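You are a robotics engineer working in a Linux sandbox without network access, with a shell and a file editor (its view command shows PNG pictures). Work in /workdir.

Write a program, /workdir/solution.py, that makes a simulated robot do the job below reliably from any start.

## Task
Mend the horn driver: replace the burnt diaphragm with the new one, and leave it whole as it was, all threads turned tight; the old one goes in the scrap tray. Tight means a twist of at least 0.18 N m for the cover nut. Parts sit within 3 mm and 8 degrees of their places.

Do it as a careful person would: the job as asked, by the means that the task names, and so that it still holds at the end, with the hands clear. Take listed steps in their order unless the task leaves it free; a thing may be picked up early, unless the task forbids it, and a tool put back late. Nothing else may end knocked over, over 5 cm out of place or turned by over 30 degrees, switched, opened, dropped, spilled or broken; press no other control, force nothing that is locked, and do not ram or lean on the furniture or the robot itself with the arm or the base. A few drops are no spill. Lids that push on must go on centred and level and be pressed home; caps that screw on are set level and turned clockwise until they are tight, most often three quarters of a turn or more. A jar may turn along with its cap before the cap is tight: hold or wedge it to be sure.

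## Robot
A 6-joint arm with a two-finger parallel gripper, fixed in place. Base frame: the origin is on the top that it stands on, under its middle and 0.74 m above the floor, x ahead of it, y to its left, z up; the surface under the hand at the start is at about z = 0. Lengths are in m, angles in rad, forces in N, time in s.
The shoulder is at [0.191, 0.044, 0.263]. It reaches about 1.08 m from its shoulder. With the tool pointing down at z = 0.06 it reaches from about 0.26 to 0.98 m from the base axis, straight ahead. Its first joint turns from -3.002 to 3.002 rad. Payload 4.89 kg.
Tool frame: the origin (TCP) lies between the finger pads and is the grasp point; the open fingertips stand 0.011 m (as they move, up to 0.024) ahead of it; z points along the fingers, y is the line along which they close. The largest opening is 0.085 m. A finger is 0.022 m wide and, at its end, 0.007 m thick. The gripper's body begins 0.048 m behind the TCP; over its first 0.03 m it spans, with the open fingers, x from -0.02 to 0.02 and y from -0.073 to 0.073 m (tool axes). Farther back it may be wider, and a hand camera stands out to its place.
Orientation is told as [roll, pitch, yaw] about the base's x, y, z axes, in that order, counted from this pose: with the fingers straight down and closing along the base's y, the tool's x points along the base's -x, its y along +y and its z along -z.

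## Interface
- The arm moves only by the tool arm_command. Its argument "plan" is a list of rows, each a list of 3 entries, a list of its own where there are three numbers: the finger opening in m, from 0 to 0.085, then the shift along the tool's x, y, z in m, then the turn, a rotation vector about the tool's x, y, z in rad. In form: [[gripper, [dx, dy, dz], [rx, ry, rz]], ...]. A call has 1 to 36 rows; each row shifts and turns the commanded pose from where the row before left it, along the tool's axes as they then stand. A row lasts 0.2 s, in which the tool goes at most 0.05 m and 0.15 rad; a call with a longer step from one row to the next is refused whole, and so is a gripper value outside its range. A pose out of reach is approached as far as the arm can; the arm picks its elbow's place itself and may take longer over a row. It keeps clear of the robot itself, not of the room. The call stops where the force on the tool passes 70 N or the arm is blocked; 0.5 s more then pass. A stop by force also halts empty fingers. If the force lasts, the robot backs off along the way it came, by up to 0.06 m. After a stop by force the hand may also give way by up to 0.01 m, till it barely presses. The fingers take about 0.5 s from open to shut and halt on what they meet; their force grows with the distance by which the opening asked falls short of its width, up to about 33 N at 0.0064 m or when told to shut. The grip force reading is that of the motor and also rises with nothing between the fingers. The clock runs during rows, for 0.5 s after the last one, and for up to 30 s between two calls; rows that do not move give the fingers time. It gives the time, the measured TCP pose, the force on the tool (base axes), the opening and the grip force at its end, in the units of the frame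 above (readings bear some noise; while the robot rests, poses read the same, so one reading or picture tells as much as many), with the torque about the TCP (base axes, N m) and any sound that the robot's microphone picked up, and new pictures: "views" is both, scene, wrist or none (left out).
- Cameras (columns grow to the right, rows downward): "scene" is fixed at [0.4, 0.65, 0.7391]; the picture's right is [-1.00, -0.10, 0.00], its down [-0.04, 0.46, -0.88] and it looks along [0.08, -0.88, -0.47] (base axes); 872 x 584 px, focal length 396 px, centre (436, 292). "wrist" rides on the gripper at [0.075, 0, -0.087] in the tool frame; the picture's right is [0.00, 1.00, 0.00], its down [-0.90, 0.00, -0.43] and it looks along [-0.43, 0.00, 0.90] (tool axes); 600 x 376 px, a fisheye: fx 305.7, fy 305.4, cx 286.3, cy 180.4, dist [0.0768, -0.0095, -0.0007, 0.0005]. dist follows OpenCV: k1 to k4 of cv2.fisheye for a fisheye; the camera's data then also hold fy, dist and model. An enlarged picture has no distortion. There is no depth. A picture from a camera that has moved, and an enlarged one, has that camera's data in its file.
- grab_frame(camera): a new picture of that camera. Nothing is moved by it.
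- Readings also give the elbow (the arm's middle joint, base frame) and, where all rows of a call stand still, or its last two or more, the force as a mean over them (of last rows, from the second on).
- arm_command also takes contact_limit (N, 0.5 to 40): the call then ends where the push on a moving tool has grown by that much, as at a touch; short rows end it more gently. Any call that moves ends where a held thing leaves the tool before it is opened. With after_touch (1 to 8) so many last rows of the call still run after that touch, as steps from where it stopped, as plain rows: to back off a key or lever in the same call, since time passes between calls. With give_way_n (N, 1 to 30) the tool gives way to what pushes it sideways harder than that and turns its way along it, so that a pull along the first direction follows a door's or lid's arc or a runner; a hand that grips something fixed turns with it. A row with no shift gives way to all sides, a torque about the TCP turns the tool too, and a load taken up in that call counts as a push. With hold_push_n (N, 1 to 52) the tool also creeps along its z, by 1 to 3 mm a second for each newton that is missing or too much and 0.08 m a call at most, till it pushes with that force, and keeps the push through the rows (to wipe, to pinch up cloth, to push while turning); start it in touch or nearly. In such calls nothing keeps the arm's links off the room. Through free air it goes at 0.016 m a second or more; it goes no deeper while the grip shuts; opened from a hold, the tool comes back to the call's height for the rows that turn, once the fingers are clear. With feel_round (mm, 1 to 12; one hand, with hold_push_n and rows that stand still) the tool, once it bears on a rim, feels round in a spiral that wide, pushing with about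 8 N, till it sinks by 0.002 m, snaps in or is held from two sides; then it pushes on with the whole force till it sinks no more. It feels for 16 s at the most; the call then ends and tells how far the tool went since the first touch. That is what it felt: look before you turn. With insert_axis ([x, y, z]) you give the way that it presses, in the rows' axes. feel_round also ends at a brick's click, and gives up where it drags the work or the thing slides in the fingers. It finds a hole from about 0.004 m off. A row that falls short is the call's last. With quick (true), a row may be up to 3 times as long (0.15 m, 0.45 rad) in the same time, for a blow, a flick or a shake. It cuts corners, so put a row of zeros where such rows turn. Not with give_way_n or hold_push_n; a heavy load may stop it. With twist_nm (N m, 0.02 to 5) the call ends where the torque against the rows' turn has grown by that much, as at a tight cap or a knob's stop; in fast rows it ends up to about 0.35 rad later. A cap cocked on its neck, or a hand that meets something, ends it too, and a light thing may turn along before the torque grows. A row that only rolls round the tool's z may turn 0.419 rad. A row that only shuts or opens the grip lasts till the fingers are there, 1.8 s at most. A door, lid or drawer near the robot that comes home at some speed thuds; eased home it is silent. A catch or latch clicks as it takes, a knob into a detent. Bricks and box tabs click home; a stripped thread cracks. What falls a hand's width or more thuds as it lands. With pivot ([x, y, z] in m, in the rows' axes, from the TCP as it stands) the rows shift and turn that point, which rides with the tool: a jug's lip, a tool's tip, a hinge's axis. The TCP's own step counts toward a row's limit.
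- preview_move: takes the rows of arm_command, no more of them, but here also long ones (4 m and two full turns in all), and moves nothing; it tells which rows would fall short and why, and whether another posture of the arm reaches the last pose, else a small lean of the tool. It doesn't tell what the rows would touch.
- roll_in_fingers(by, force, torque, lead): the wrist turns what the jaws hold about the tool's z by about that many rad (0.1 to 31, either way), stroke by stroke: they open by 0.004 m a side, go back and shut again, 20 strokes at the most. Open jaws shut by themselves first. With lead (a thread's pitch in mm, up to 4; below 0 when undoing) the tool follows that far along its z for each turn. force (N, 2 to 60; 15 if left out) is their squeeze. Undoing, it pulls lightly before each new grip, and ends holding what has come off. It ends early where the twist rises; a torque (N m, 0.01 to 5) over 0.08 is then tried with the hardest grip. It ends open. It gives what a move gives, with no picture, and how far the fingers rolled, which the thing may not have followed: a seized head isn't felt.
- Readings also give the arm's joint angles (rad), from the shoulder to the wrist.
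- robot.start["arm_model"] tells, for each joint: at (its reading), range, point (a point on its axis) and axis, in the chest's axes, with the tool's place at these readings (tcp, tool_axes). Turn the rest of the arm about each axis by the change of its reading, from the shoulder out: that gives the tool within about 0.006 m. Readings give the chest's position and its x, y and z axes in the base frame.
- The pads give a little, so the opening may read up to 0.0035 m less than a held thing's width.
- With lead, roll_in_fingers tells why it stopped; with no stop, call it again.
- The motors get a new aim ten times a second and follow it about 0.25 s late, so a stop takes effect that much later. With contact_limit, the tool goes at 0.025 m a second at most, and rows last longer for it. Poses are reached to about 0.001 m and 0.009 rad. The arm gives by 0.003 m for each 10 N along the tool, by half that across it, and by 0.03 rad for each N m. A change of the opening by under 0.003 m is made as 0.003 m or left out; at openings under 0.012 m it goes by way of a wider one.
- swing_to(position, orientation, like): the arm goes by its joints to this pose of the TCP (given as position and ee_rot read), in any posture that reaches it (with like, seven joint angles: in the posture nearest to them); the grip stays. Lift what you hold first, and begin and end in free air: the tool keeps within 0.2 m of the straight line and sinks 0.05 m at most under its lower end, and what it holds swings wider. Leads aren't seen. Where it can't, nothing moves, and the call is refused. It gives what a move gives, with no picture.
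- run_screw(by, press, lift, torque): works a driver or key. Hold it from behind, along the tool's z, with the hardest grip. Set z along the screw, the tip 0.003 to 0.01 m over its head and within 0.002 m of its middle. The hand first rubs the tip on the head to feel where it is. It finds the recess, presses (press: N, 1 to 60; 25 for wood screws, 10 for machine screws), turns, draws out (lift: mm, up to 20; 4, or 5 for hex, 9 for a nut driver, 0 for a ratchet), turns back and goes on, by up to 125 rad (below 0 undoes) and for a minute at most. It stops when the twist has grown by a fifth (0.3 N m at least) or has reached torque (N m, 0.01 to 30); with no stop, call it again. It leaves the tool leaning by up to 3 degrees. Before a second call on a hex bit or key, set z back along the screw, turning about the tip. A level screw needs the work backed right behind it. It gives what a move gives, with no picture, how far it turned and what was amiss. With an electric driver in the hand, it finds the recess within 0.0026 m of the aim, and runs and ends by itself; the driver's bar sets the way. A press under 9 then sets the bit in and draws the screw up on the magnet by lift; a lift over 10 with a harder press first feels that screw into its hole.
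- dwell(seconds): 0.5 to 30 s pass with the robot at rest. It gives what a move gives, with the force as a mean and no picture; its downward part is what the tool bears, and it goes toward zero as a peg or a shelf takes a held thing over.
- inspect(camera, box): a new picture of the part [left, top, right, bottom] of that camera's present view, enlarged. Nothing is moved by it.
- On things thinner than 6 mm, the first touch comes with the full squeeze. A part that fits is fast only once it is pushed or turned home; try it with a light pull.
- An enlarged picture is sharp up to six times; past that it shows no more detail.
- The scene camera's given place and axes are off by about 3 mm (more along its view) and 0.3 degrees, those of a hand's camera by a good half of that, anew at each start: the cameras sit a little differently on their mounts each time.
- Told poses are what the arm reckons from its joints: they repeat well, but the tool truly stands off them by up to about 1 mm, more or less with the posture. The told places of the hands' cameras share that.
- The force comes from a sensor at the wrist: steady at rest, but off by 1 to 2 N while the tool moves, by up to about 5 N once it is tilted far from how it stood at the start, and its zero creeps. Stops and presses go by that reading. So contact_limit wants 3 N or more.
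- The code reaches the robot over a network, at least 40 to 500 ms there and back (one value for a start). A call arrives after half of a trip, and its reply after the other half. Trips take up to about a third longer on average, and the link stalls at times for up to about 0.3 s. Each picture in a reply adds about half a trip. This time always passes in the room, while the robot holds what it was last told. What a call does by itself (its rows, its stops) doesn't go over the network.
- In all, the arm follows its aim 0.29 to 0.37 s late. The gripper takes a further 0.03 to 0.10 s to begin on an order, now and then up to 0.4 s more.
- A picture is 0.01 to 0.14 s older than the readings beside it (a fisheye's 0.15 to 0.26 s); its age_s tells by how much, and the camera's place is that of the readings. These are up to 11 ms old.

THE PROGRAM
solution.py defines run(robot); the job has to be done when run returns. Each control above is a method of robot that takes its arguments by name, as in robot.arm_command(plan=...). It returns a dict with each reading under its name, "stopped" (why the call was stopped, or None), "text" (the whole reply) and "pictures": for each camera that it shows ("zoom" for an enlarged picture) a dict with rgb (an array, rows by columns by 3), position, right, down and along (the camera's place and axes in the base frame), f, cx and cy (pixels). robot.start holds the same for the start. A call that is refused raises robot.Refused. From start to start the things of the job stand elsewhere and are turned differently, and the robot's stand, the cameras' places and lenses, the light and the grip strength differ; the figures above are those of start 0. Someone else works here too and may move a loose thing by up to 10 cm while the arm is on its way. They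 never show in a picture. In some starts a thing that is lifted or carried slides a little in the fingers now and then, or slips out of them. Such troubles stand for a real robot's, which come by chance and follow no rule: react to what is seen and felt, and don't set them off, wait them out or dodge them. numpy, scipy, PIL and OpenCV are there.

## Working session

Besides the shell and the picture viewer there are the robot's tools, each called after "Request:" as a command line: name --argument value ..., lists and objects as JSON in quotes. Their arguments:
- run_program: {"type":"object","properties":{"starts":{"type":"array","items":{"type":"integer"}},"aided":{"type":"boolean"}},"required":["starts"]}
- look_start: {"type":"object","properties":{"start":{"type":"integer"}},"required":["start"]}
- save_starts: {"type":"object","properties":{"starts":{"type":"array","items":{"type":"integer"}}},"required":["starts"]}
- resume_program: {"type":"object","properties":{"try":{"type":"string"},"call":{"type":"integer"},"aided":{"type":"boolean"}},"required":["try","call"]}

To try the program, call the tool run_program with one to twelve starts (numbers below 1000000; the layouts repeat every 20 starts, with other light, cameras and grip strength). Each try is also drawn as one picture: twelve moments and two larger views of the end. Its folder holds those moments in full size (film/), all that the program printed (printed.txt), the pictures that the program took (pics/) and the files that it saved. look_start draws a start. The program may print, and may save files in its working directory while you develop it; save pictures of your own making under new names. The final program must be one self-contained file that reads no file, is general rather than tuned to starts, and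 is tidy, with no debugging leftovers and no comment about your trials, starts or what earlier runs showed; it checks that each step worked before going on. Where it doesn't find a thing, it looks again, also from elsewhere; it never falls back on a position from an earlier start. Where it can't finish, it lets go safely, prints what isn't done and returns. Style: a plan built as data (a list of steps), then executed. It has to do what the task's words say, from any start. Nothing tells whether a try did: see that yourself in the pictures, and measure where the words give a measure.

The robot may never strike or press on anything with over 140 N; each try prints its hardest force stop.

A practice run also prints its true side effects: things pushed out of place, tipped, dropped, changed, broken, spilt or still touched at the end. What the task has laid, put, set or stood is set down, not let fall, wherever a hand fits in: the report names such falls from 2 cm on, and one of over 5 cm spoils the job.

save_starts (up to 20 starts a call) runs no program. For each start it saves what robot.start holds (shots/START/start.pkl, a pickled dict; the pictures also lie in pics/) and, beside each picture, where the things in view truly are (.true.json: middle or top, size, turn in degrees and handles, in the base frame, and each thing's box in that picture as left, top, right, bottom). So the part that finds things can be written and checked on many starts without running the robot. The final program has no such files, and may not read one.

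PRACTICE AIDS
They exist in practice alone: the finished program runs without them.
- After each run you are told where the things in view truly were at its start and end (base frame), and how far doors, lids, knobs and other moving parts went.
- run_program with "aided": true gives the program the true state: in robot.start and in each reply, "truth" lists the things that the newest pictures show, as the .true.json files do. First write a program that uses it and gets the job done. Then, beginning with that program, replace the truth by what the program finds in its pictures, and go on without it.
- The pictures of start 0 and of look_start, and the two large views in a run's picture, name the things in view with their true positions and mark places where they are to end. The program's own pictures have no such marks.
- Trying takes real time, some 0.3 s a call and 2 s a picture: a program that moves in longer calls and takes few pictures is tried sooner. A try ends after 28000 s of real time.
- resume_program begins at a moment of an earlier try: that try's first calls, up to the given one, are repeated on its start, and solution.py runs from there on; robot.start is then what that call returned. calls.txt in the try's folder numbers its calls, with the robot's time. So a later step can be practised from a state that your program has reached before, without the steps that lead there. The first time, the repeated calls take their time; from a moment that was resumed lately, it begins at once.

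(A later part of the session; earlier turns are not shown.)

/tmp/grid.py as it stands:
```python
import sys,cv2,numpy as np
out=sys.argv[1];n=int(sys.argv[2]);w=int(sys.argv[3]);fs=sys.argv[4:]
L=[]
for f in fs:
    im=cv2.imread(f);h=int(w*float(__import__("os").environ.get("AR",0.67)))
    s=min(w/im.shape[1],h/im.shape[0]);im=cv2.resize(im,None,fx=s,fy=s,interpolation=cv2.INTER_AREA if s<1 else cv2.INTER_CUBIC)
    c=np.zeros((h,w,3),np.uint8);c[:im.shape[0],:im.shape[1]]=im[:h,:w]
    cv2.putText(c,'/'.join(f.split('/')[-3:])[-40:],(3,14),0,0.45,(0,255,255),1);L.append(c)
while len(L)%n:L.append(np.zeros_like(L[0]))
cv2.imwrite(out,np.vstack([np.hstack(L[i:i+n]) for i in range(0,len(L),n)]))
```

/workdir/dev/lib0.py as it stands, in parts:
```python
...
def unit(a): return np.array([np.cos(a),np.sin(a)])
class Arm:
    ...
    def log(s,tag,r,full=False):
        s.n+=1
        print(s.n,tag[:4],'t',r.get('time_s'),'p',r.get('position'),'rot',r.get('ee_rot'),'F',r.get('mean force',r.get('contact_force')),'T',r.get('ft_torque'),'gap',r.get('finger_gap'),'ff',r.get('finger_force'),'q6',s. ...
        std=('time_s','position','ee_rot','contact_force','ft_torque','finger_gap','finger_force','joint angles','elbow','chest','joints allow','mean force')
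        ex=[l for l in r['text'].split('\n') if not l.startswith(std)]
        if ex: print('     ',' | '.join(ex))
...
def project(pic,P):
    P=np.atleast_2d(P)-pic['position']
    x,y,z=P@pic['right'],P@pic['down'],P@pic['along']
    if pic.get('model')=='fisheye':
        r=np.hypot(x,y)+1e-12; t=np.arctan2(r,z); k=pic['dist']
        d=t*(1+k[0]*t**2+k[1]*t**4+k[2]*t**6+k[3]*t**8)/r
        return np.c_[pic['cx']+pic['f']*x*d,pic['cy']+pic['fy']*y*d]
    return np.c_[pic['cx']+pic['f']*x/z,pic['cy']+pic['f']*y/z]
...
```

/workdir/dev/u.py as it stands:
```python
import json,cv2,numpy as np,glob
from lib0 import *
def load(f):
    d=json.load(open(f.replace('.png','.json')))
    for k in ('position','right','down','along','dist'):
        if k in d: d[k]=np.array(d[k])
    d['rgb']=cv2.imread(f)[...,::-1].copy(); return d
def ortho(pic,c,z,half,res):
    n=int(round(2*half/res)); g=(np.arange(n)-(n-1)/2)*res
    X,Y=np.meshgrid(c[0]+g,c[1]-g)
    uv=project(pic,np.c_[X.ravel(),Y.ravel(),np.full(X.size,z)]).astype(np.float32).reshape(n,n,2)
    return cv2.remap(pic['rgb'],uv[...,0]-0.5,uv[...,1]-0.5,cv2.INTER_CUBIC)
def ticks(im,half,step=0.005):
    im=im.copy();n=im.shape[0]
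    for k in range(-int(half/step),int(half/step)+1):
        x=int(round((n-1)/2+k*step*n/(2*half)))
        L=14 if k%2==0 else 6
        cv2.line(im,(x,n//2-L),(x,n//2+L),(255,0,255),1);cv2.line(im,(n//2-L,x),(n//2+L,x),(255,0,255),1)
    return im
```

```bash
cd /workdir; python3 /tmp/grid.py /tmp/g2.png 3 560 $(for s in 1 3 8 9 13 16; do ls runs/008_start$s/pics/*wrist.png | sed -n 2p; done) runs/006_start4/pics/{099,120,147,160}_wrist.png runs/007_start4/pics/{207,220}_wrist.png; ls shots/0 shots/0/pics; python3 -c "
import json;print(json.dumps(json.load(open('shots/4/pics/000_scene.true.json')))[:2500])"; python3 -c "
import pickle;d=pickle.load(open('shots/4/start.pkl','rb'));print({k:(v if k not in('pictures','text') else None) for k,v in d.items()}); print({k:v for k,v in d['pictures']['scene'].items() if k!='rgb'});print({k:v for k,v in d['pictures']['wrist'].items() if k!='rgb'})"
```

```text
shots/0:
pics
start.pkl

shots/0/pics:
000_scene.json
000_scene.png
000_scene.true.json
000_wrist.json
000_wrist.png
000_wrist.true.json
{"time_s": 0.0, "things": [{"name": "new diaphragm", "centre": [0.212, -0.817, 0.009], "size": [0.048, 0.048, 0.018], "yaw": 117.0, "tilt": 0, "foot_top_z": [0.0, 0.018], "box": [650, 493, 689, 533]}, {"name": "driver cover", "centre": [0.25, -0.6, 0.052], "size": [0.097, 0.084, 0.024], "yaw": -90.0, "tilt": 0, "foot_top_z": [0.04, 0.064], "box": [504, 403, 562, 462]}, {"name": "cover nut", "centre": [0.282, -0.6, 0.06], "size": [0.026, 0.026, 0.031], "yaw": -90.0, "tilt": 0, "foot_top_z": [0.045, 0.076], "box": [535, 393, 553, 412]}, {"name": "cover nut", "centre": [0.219, -0.564, 0.06], "size": [0.026, 0.026, 0.031], "yaw": -90.0, "tilt": 0, "foot_top_z": [0.045, 0.076], "box": [506, 422, 524, 441]}, {"name": "cover nut", "centre":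 [0.219, -0.636, 0.06], "size": [0.026, 0.026, 0.031], "yaw": -90.0, "tilt": 0, "foot_top_z": [0.045, 0.076], "box": [551, 440, 572, 460]}, {"name": "scrap", "top": [0.182, -0.413, 0.004], "size": [0.124, 0.104], "yaw": -76.0}, {"name": "scrap tray", "centre": [0.182, -0.413, 0.015], "size": [0.13, 0.11, 0.03], "yaw": -76.0, "tilt": 0, "foot_top_z": [0.0, 0.03], "box": [376, 390, 459, 468]}, {"name": "driver magnet", "centre": [0.24, -0.6, 0.028], "size": [0.12, 0.12, 0.055], "yaw": -90.0, "tilt": 0, "foot_top_z": [0.0, 0.055], "box": [496, 398, 571, 477]}, {"name": "driver leaflet", "centre": [0.54, -0.645, 0.133], "size": [0.42, 0.193, 0.265], "yaw": -70.0, "tilt": 0, "foot_top_z": [0.0, 0.265], "box": [479, 203, 739, 354]}]}
{'stopped': None, 'text': None, 'time_s': 0.0, 'position': [0.3592, -0.34, 0.3434], 'ee_rot': [0.005, -0.003, 0.003], 'contact_force': [0.0, 0.0, 0.0], 'ft_torque': [0.0, 0.0, 0.0], 'finger_gap': 0.085, 'finger_force': 0.0, 'joint angles': [-1.154, -0.108, 0.0, 1.937, 1.826, 1.566, -1.155], 'elbow': [0.0481, 0.0449, 0.6861], 'chest position': [0.0002, -0.0, 0.263], 'chest axes': [[1.0, 0.0, 0.0], [0.0, 1.0, 0.0], [0.0, 0.0, 1.0]], 'pictures': None, 'arm_model': {'at': [-1.15296, -0.10856, 0.0, 1.93679, 1.82509, 1.56504, -1.15576], 'range': [[-2.96706, 2.96706], [-1.65806, 1.95477], [0.0, 0.0], [0.03491, 2.86234], [-1.15192, 4.76475], [-2.96706, 2.96706], [-3.05433, 3.05433]], 'point': [[0.06, 0.0, 0.0], [0.1861, 0.056, 0.0], [0.1861, 0.056, 0.0], [0.0477, 0.0449, 0.4225], [0.2015, -0.3015, 0.3228], [0.3176, -0.25, 0.3228], [0.3586, -0.3409, 0.2225]], 'axis': [[0.0, 0.0, 1.0], [0.9139, 0.4058, 0.0], [0.0, 0.0, 0.0], [0.9139, 0.4058, 0.0], [-0.9139, -0.4058, 0.0], [-0.4058, 0.9139, 0.0031], [0.004, 0.0051, -1.0]], 'slides': [False, False, False, False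, False, False, False], 'tcp': [0.3592, -0.3401, 0.0804], 'tool_axes': [[-1.0, -0.0028, -0.004], [-0.0028, 1.0, 0.0051], [0.004, 0.0051, -1.0]]}}
{'position': array([ 0.05  , -0.5   ,  0.5792]), 'right': array([ 0.3667, -0.9303,  0.    ]), 'down': array([-0.7154, -0.282 , -0.6393]), 'along': array([ 0.5948,  0.2344, -0.7689]), 'f': 300.7, 'cx': 436.0, 'cy': 292.0, 'age_s': 0.018}
{'position': array([ 0.2837, -0.3412,  0.4307]), 'right': array([-0.0038,  1.    ,  0.0048]), 'down': array([0.9008, 0.0014, 0.4343]), 'along': array([ 0.4343,  0.006 , -0.9007]), 'f': 305.7, 'cx': 286.3, 'cy': 180.4, 'fy': 305.4, 'dist': array([ 0.0768, -0.0095, -0.0007,  0.0005]), 'model': 'fisheye', 'age_s': 0.199}
```

View /tmp/g2.png

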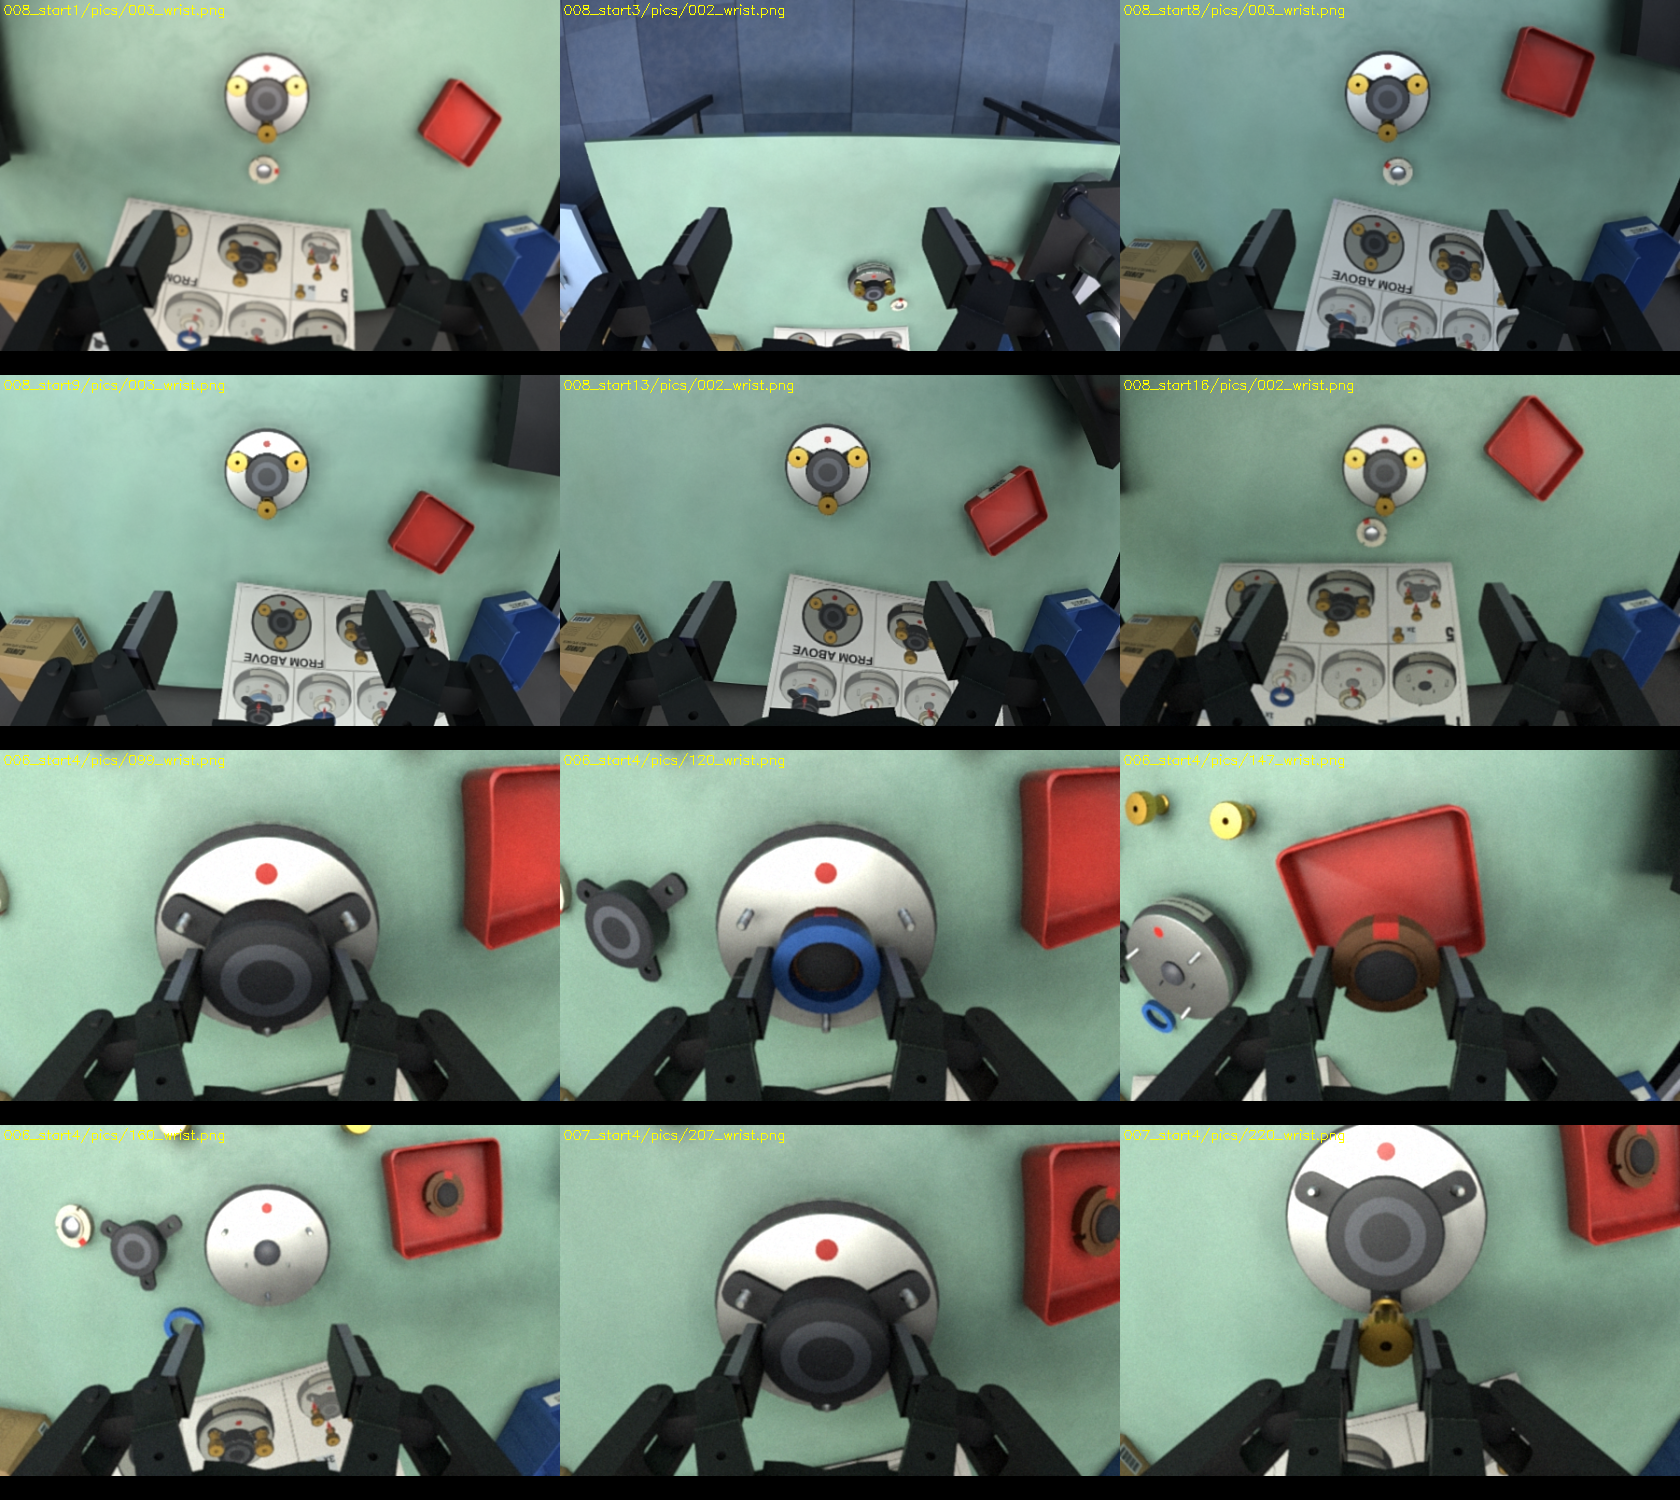

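```bash
cd /workdir/dev; cat > c1.py <<'E'
from u import *
import pickle
def T(s):
    d={}
    for c in ('scene','wrist'):
        for t in json.load(open(f'../shots/{s}/pics/000_{c}.true.json'))['things']: d.setdefault(t['name'],t)
    return d
def col(pic,P):
    uv=project(pic,P); h,w=pic['rgb'].shape[:2]; ok=(uv[:,0]>0)&(uv[:,0]<w-1)&(uv[:,1]>0)&(uv[:,1]<h-1)
    if ok.mean()<0.5: return None
    uv=uv[ok].astype(int); return np.median(pic['rgb'][uv[:,1],uv[:,0]].astype(float),0)
def ring(c,r,z,n=36):
    a=np.linspace(0,2*np.pi,n,endpoint=False); return np.c_[c[0]+r*np.cos(a),c[1]+r*np.sin(a),np.full(n,z)]
f=lambda c:'      -         ' if c is None else '%5.2f %5.2f %4d'%(np.log((c[0]+4)/(c[1]+4)),np.log((c[2]+4)/(c[1]+4)),c.max())
for s in range(20):
    d=T(s); st=pickle.load(open(f'../shots/{s}/start.pkl','rb'))
    t=d['driver cover']; Y=np.radians(t['yaw']+90); c=np.array(t['centre'][:2])-0.01*unit(Y)
    o=[]
    for cam in ('scene','wrist'):
        p=st['pictures'][cam]
        o+=[f(col(p,ring(c,0.13,0))),f(col(p,ring(c,0.015,0.064))),f(col(p,np.vstack([ring(c+0.042*unit(Y+k*2.094),0.008,0.076) for k in range(3)])))]
    print(s,' | '.join(o))
E
python3 c1.py; cd ..; AR=1 python3 /tmp/grid.py /tmp/g1.png 3 560 runs/008_start{1,8,9,13,16}/pics/01[3-5]_zoom.png runs/006_start4/pics/157_zoom.png 2>&1 | tail -1; ls runs/008_start{1,8,9,13,16}/pics/01[3-5]_zoom.png
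```

```text
0 -0.26 -0.06  179 |  0.01  0.07   94 |  0.06 -0.39   80 | -0.23 -0.05  176 | -0.05  0.11  128 |  0.17 -0.74  224
1 -0.15 -0.12  242 |  0.01  0.03  166 |  0.01 -0.66  255 | -0.16 -0.12  194 |  0.00  0.04  122 |  0.17 -0.74  185
2 -0.22 -0.05  148 | -0.05  0.11   99 |  0.03 -0.48  229 | -0.22 -0.05  162 | -0.03  0.08  111 |  0.02 -0.43  252
3 -0.16 -0.08  156 |  0.02  0.05  127 |  0.04 -0.11  249 | -0.19 -0.09  202 | -0.01  0.08  122 |  0.21 -0.76  115
4 -0.20 -0.13  163 | -0.04  0.03   94 |  0.17 -0.89  161 | -0.19 -0.13  252 | -0.02  0.02  161 |  0.00 -0.46  255
5 -0.27 -0.03  209 | -0.09  0.10  148 |  0.02 -0.44  254 | -0.24 -0.03  216 | -0.09  0.11  139 |  0.18 -0.65  120
6 -0.23 -0.04  137 | -0.06  0.10   90 |  0.10 -0.64  221 | -0.19 -0.09  156 | -0.02  0.07   82 |  0.24 -0.81  128
7 -0.18 -0.12  156 |  0.00  0.01  101 |  0.20 -0.81  226 | -0.15 -0.11  198 |  0.03  0.03  159 |       -         
8 -0.15 -0.10  147 |  0.03  0.07   89 |  0.31 -0.89  139 | -0.27 -0.04  142 | -0.06  0.10  119 | -0.01 -0.45  236
9 -0.22 -0.07  186 | -0.05  0.04  147 | -0.00 -0.06  255 |       -          |       -          |       -         
10 -0.25 -0.09  157 | -0.07  0.08   91 |  0.19 -0.83  117 | -0.23 -0.09  145 | -0.04  0.05  111 |  0.09 -0.62  237
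11 -0.21 -0.04  161 | -0.04  0.10  123 |  0.01 -0.45  255 | -0.24 -0.07  133 | -0.04  0.07  104 |  0.01 -0.44  234
12 -0.23 -0.03  158 | -0.05  0.11  122 | -0.02 -0.32  250 | -0.22 -0.04  167 | -0.06  0.09  132 |  0.00 -0.42  255
13 -0.27 -0.04  123 | -0.07  0.13   68 |  0.19 -0.84   69 | -0.22 -0.08  180 | -0.05  0.06  108 |  0.20 -0.86  187
14 -0.23 -0.07  160 |  0.08  0.03   58 |  0.15 -0.37   89 | -0.22 -0.06  166 | -0.05  0.10  108 |  0.21 -0.79  148
15 -0.16 -0.11  199 |  0.00  0.03  158 | -0.01 -0.08  255 | -0.18 -0.10  239 | -0.02  0.06  134 |  0.18 -0.76  142
16 -0.18 -0.12  147 |  0.01  0.01  111 |  0.03 -0.17  248 | -0.23 -0.15  178 | -0.05  0.02   99 |  0.16 -0.84  122
17 -0.19 -0.06  148 | -0.03  0.08  123 |  0.00 -0.21  238 | -0.22 -0.08  171 | -0.24 -0.08   36 | -0.15 -0.10   39
18 -0.16 -0.14  171 |  0.01  0.00  131 |  0.00 -0.16  255 | -0.10 -0.08  147 | -0.02  0.03  111 |  0.19 -0.74  100
19 -0.17 -0.10  161 |  0.01  0.02  131 | -0.01 -0.06  247 | -0.19 -0.15  160 | -0.11  0.11   29 | -0.06  0.12   32
runs/008_start1/pics/014_zoom.png
runs/008_start13/pics/014_zoom.png
runs/008_start16/pics/013_zoom.png
runs/008_start8/pics/015_zoom.png
runs/008_start9/pics/015_zoom.png
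```

View /tmp/g1.png

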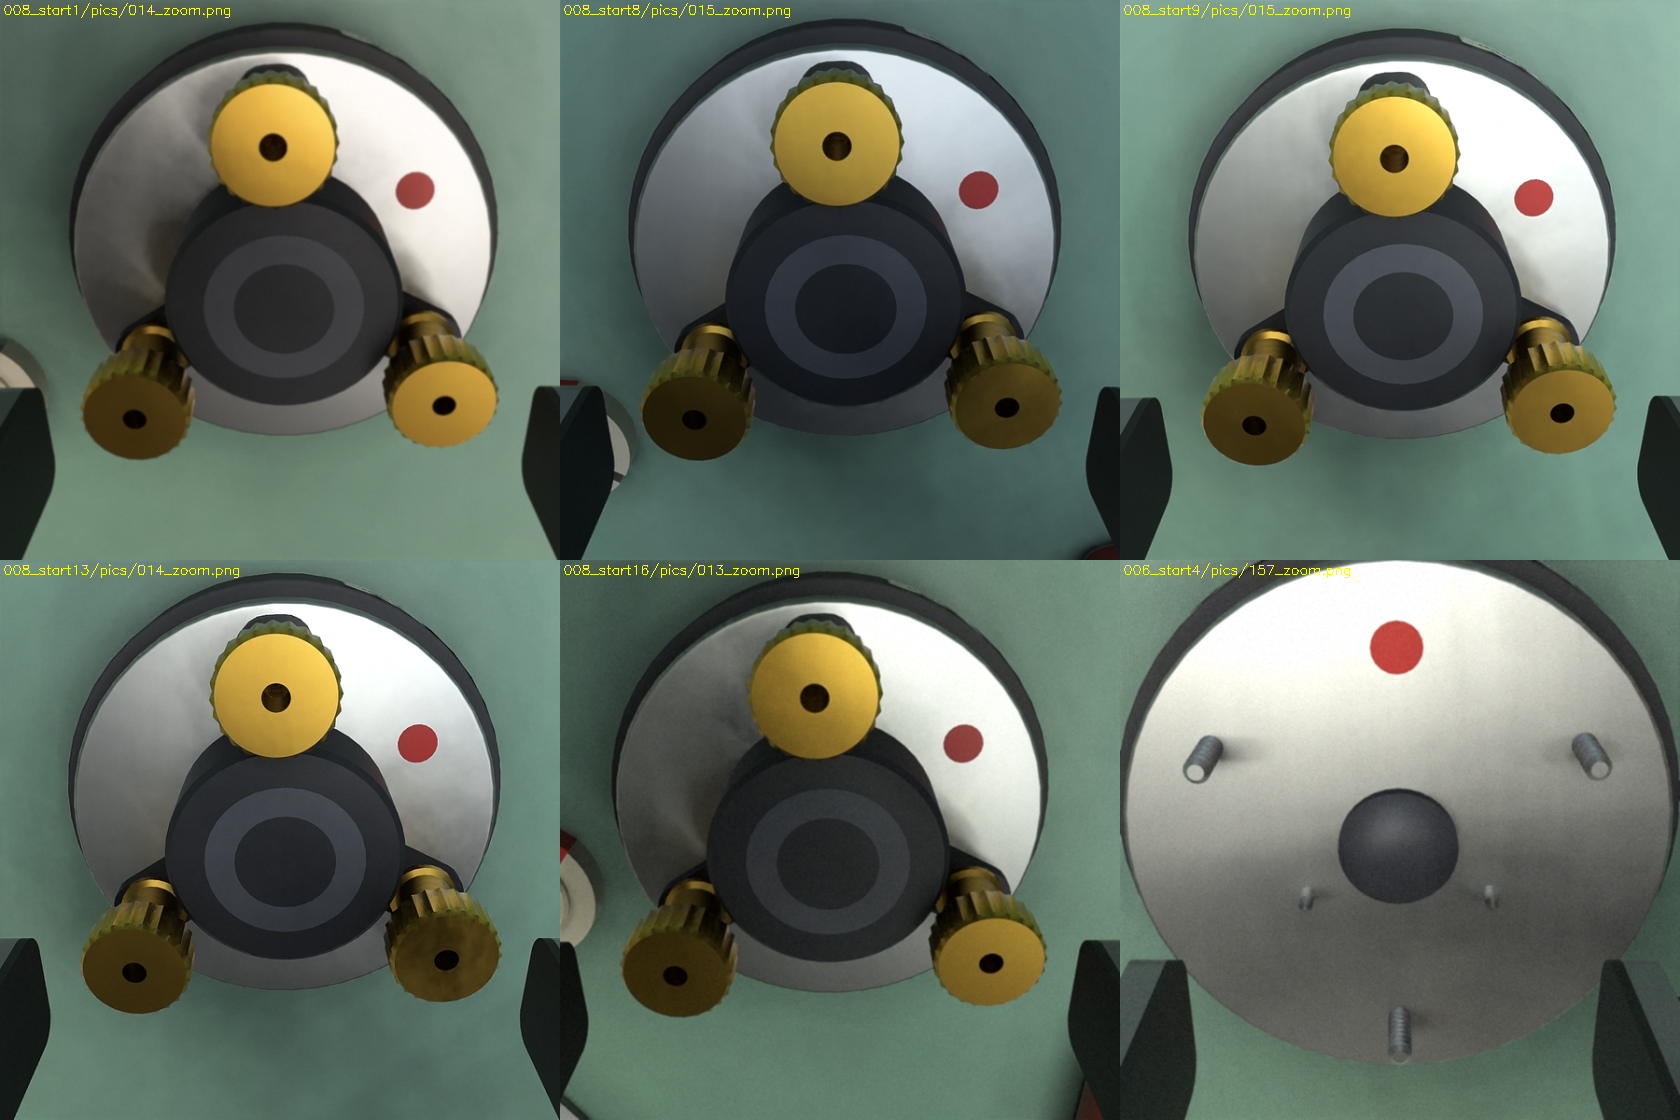

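```bash
cd /workdir; AR=1 python3 /tmp/grid.py /tmp/g1.png 3 600 runs/006_start4/pics/{092,041,112,163}_zoom.png runs/007_start4/pics/{221,263}_zoom.png; grep -v '^ *$' runs/007_start4/printed.txt | cut -c1-230 | sed -n '/arm_.*ff/p' | sed -n '28,62p' | awk '{$1="";$2="";print}' | cut -c1-200
```

```text
  t 395.1 p [0.2817, -0.5999, 0.0948] rot [0.0, 0.004, 1.551] F [0.41, 0.7, 0.24] T [-0.04, 0.05, 0.02] gap 0.0257 ff 36.2 q6 -2.979
  t 399.2 p [0.2818, -0.5999, 0.094] rot [-0.002, 0.002, 1.876] F [0.2, 0.1, 0.3] T [-0.05, 0.11, 0.02] gap 0.0254 ff 36.8 q6 2.979
  t 404.9 p [0.2817, -0.6002, 0.094] rot [0.0, 0.002, 1.553] F [0.41, 0.35, 0.14] T [-0.08, 0.03, 0.01] gap 0.0261 ff 36.5 q6 -2.981
  t 409.0 p [0.2818, -0.6, 0.093] rot [-0.002, -0.002, 1.873] F [-0.6, -0.3, -0.4] T [-0.02, -0.13, 0.02] gap 0.0261 ff 36.7 q6 2.981
  t 414.4 p [0.2816, -0.6001, 0.093] rot [0.002, 0.002, 1.555] F [-0.03, 0.3, 0.38] T [-0.02, 0.07, 0.01] gap 0.0257 ff 37.1 q6 -2.983
  t 418.5 p [0.282, -0.6001, 0.0927] rot [-0.002, 0.0, 1.88] F [0.1, 0.8, 0.2] T [-0.14, 0.04, 0.03] gap 0.0254 ff 36.5 q6 2.974
  t 423.7 p [0.282, -0.6002, 0.0926] rot [0.002, 0.002, 1.55] F [0.37, 0.53, 0.28] T [-0.08, 0.12, 0.03] gap 0.0257 ff 36.6 q6 -2.976
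  t 427.8 p [0.2819, -0.5999, 0.0916] rot [-0.002, 0.003, 1.872] F [-1.0, 0.4, -0.1] T [-0.05, 0.0, 0.01] gap 0.0257 ff 36.7 q6 2.983
  t 433.1 p [0.2818, -0.5998, 0.0912] rot [-0.002, 0.001, 1.552] F [0.27, 0.61, 0.39] T [-0.05, 0.01, 0.04] gap 0.0261 ff 36.6 q6 -2.979
  t 437.2 p [0.2818, -0.5998, 0.0903] rot [-0.002, 0.002, 1.871] F [-0.7, 1.0, 0.2] T [-0.09, -0.09, 0.0] gap 0.0261 ff 37.5 q6 2.983
  t 442.4 p [0.2817, -0.5998, 0.0905] rot [-0.004, 0.003, 1.553] F [-0.04, 0.34, 0.2] T [-0.05, 0.08, 0.03] gap 0.0254 ff 36.6 q6 -2.983
  t 444.6 p [0.2819, -0.5996, 0.0902] rot [0.005, 0.002, -0.789] F [2.1, -0.3, 0.0] T [-0.13, 0.0, -0.28] gap 0.0254 ff 36.6 q6 -0.639
  t 446.1 p [0.282, -0.5996, 0.0902] rot [0.005, 0.004, -0.74] F [2.43, -1.31, 0.29] T [-0.07, -0.02, -0.09] gap 0.0254 ff 36.4 q6 -0.689
  t 448.1 p [0.2819, -0.5996, 0.0902] rot [0.005, 0.004, -0.747] F [2.5, -3.13, 0.07] T [-0.19, -0.04, 0.1] gap 0.0254 ff 36.7 q6 -0.681
  t 449.7 p [0.2817, -0.5994, 0.0902] rot [0.003, 0.002, -0.768] F [2.08, -3.05, -0.08] T [-0.04, 0.03, 0.15] gap 0.0254 ff 37.1 q6 -0.66
  t 451.4 p [0.2817, -0.5994, 0.0902] rot [0.006, 0.007, -0.786] F [0.78, -0.07, 0.14] T [-0.06, 0.05, 0.21] gap 0.0254 ff 37.6 q6 -0.641
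  t 453.1 p [0.2817, -0.5994, 0.0902] rot [0.005, 0.007, -0.808] F [0.61, 0.21, -0.03] T [-0.07, 0.19, 0.24] gap 0.0254 ff 36.6 q6 -0.62
  t 454.6 p [0.2817, -0.5994, 0.0902] rot [0.005, 0.007, -0.81] F [0.68, 0.2, -0.17] T [-0.04, 0.11, 0.01] gap 0.0363 ff 0.0 q6 -0.618
  t 455.9 p [0.2816, -0.5991, 0.13] rot [0.005, 0.007, -0.81] F [0.4, 0.6, -0.5] T [-0.09, 0.06, 0.0] gap 0.0363 ff 0.0 q6 -0.618
  t 458.6 p [0.0998, -0.6096, 0.1209] rot [0.002, 0.0, 0.054] F [0.7, 0.3, -0.1] T [-0.04, 0.12, 0.0] gap 0.0406 ff 0.0 q6 -1.78
  t 459.9 p [0.0995, -0.5998, 0.1198] rot [0.0, 0.0, 0.053] F [0.5, 0.1, 0.4] T [-0.03, 0.06, 0.0] gap 0.0406 ff 0.2 q6 -1.782
  t 461.1 p [0.0994, -0.6002, 0.0459] rot [0.002, 0.0, 0.053] F [0.2, 0.6, 0.1] T [-0.1, 0.03, 0.01] gap 0.0406 ff 0.1 q6 -1.782
  t 462.4 p [0.0994, -0.5995, 0.0451] rot [0.002, 0.0, 0.053] F [0.36, 0.78, 0.63] T [-0.07, 0.02, 0.02] gap 0.0257 ff 36.7 q6 -1.782
  t 463.7 p [0.0995, -0.6005, 0.1309] rot [0.004, 0.003, 0.052] F [0.6, 1.2, -0.4] T [-0.17, 0.08, 0.01] gap 0.0257 ff 36.8 q6 -1.78
  t 465.1 p [0.2139, -0.5589, 0.1295] rot [0.003, 0.007, 0.052] F [0.2, 0.4, 0.2] T [-0.07, 0.01, 0.02] gap 0.0 ff 26.3 q6 -1.585
  t 466.4 p [0.2265, -0.5684, 0.1301] rot [0.002, -0.003, 0.053] F [0.8, 0.4, -0.1] T [-0.07, 0.12, 0.0] gap 0.0 ff 25.8 q6 -1.569
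  t 467.6 p [0.2191, -0.5636, 0.1302] rot [0.0, -0.003, 0.053] F [0.7, 0.5, -0.2] T [-0.08, 0.1, 0.0] gap 0.0 ff 25.8 q6 -1.581
  t 468.9 p [0.219, -0.5637, 0.1058] rot [0.002, -0.003, 0.0] F [0.5, 0.4, 0.6] T [-0.06, 0.06, 0.0] gap 0.0 ff 25.4 q6 -1.529
  t 470.1 p [0.2202, -0.5633, 0.1046] rot [0.002, -0.003, 0.0] F [0.5, 0.3, 0.3] T [-0.06, 0.06, 0.01] gap 0.0 ff 25.5 q6 -1.527
  t 473.2 p [0.2201, -0.563, 0.0902] rot [0.002, -0.003, 0.0] F [0.1, 0.5, 0.3] T [-0.08, 0.01, 0.01] gap 0.0 ff 26.1 q6 -1.527
  t 476.4 p [0.22, -0.5631, 0.0901] rot [-0.004, 0.0, -2.997] F [0.55, 0.6, 0.22] T [-0.09, 0.06, 0.02] gap 0.0 ff 25.3 q6 1.471
  t 477.9 p [0.22, -0.5631, 0.0901] rot [-0.003, 0.0, -3.004] F [0.42, 0.62, 0.36] T [-0.13, 0.06, 0.02] gap 0.0359 ff 0.1 q6 1.478
  t 479.1 p [0.2202, -0.5637, 0.1298] rot [-0.003, 0.0, -3.004] F [0.8, 0.8, -0.5] T [-0.12, 0.12, -0.02] gap 0.0359 ff 0.0 q6 1.48
  t 484.9 p [0.1203, -0.6796, 0.1191] rot [0.002, 0.0, -0.002] F [1.0, 0.8, -0.1] T [-0.12, 0.16, 0.02] gap 0.0402 ff 0.1 q6 -1.677
  t 486.2 p [0.1205, -0.6797, 0.0454] rot [0.002, 0.0, -0.002] F [0.6, 1.1, 0.0] T [-0.18, 0.1, 0.01] gap 0.0402 ff 0.1 q6 -1.677
```

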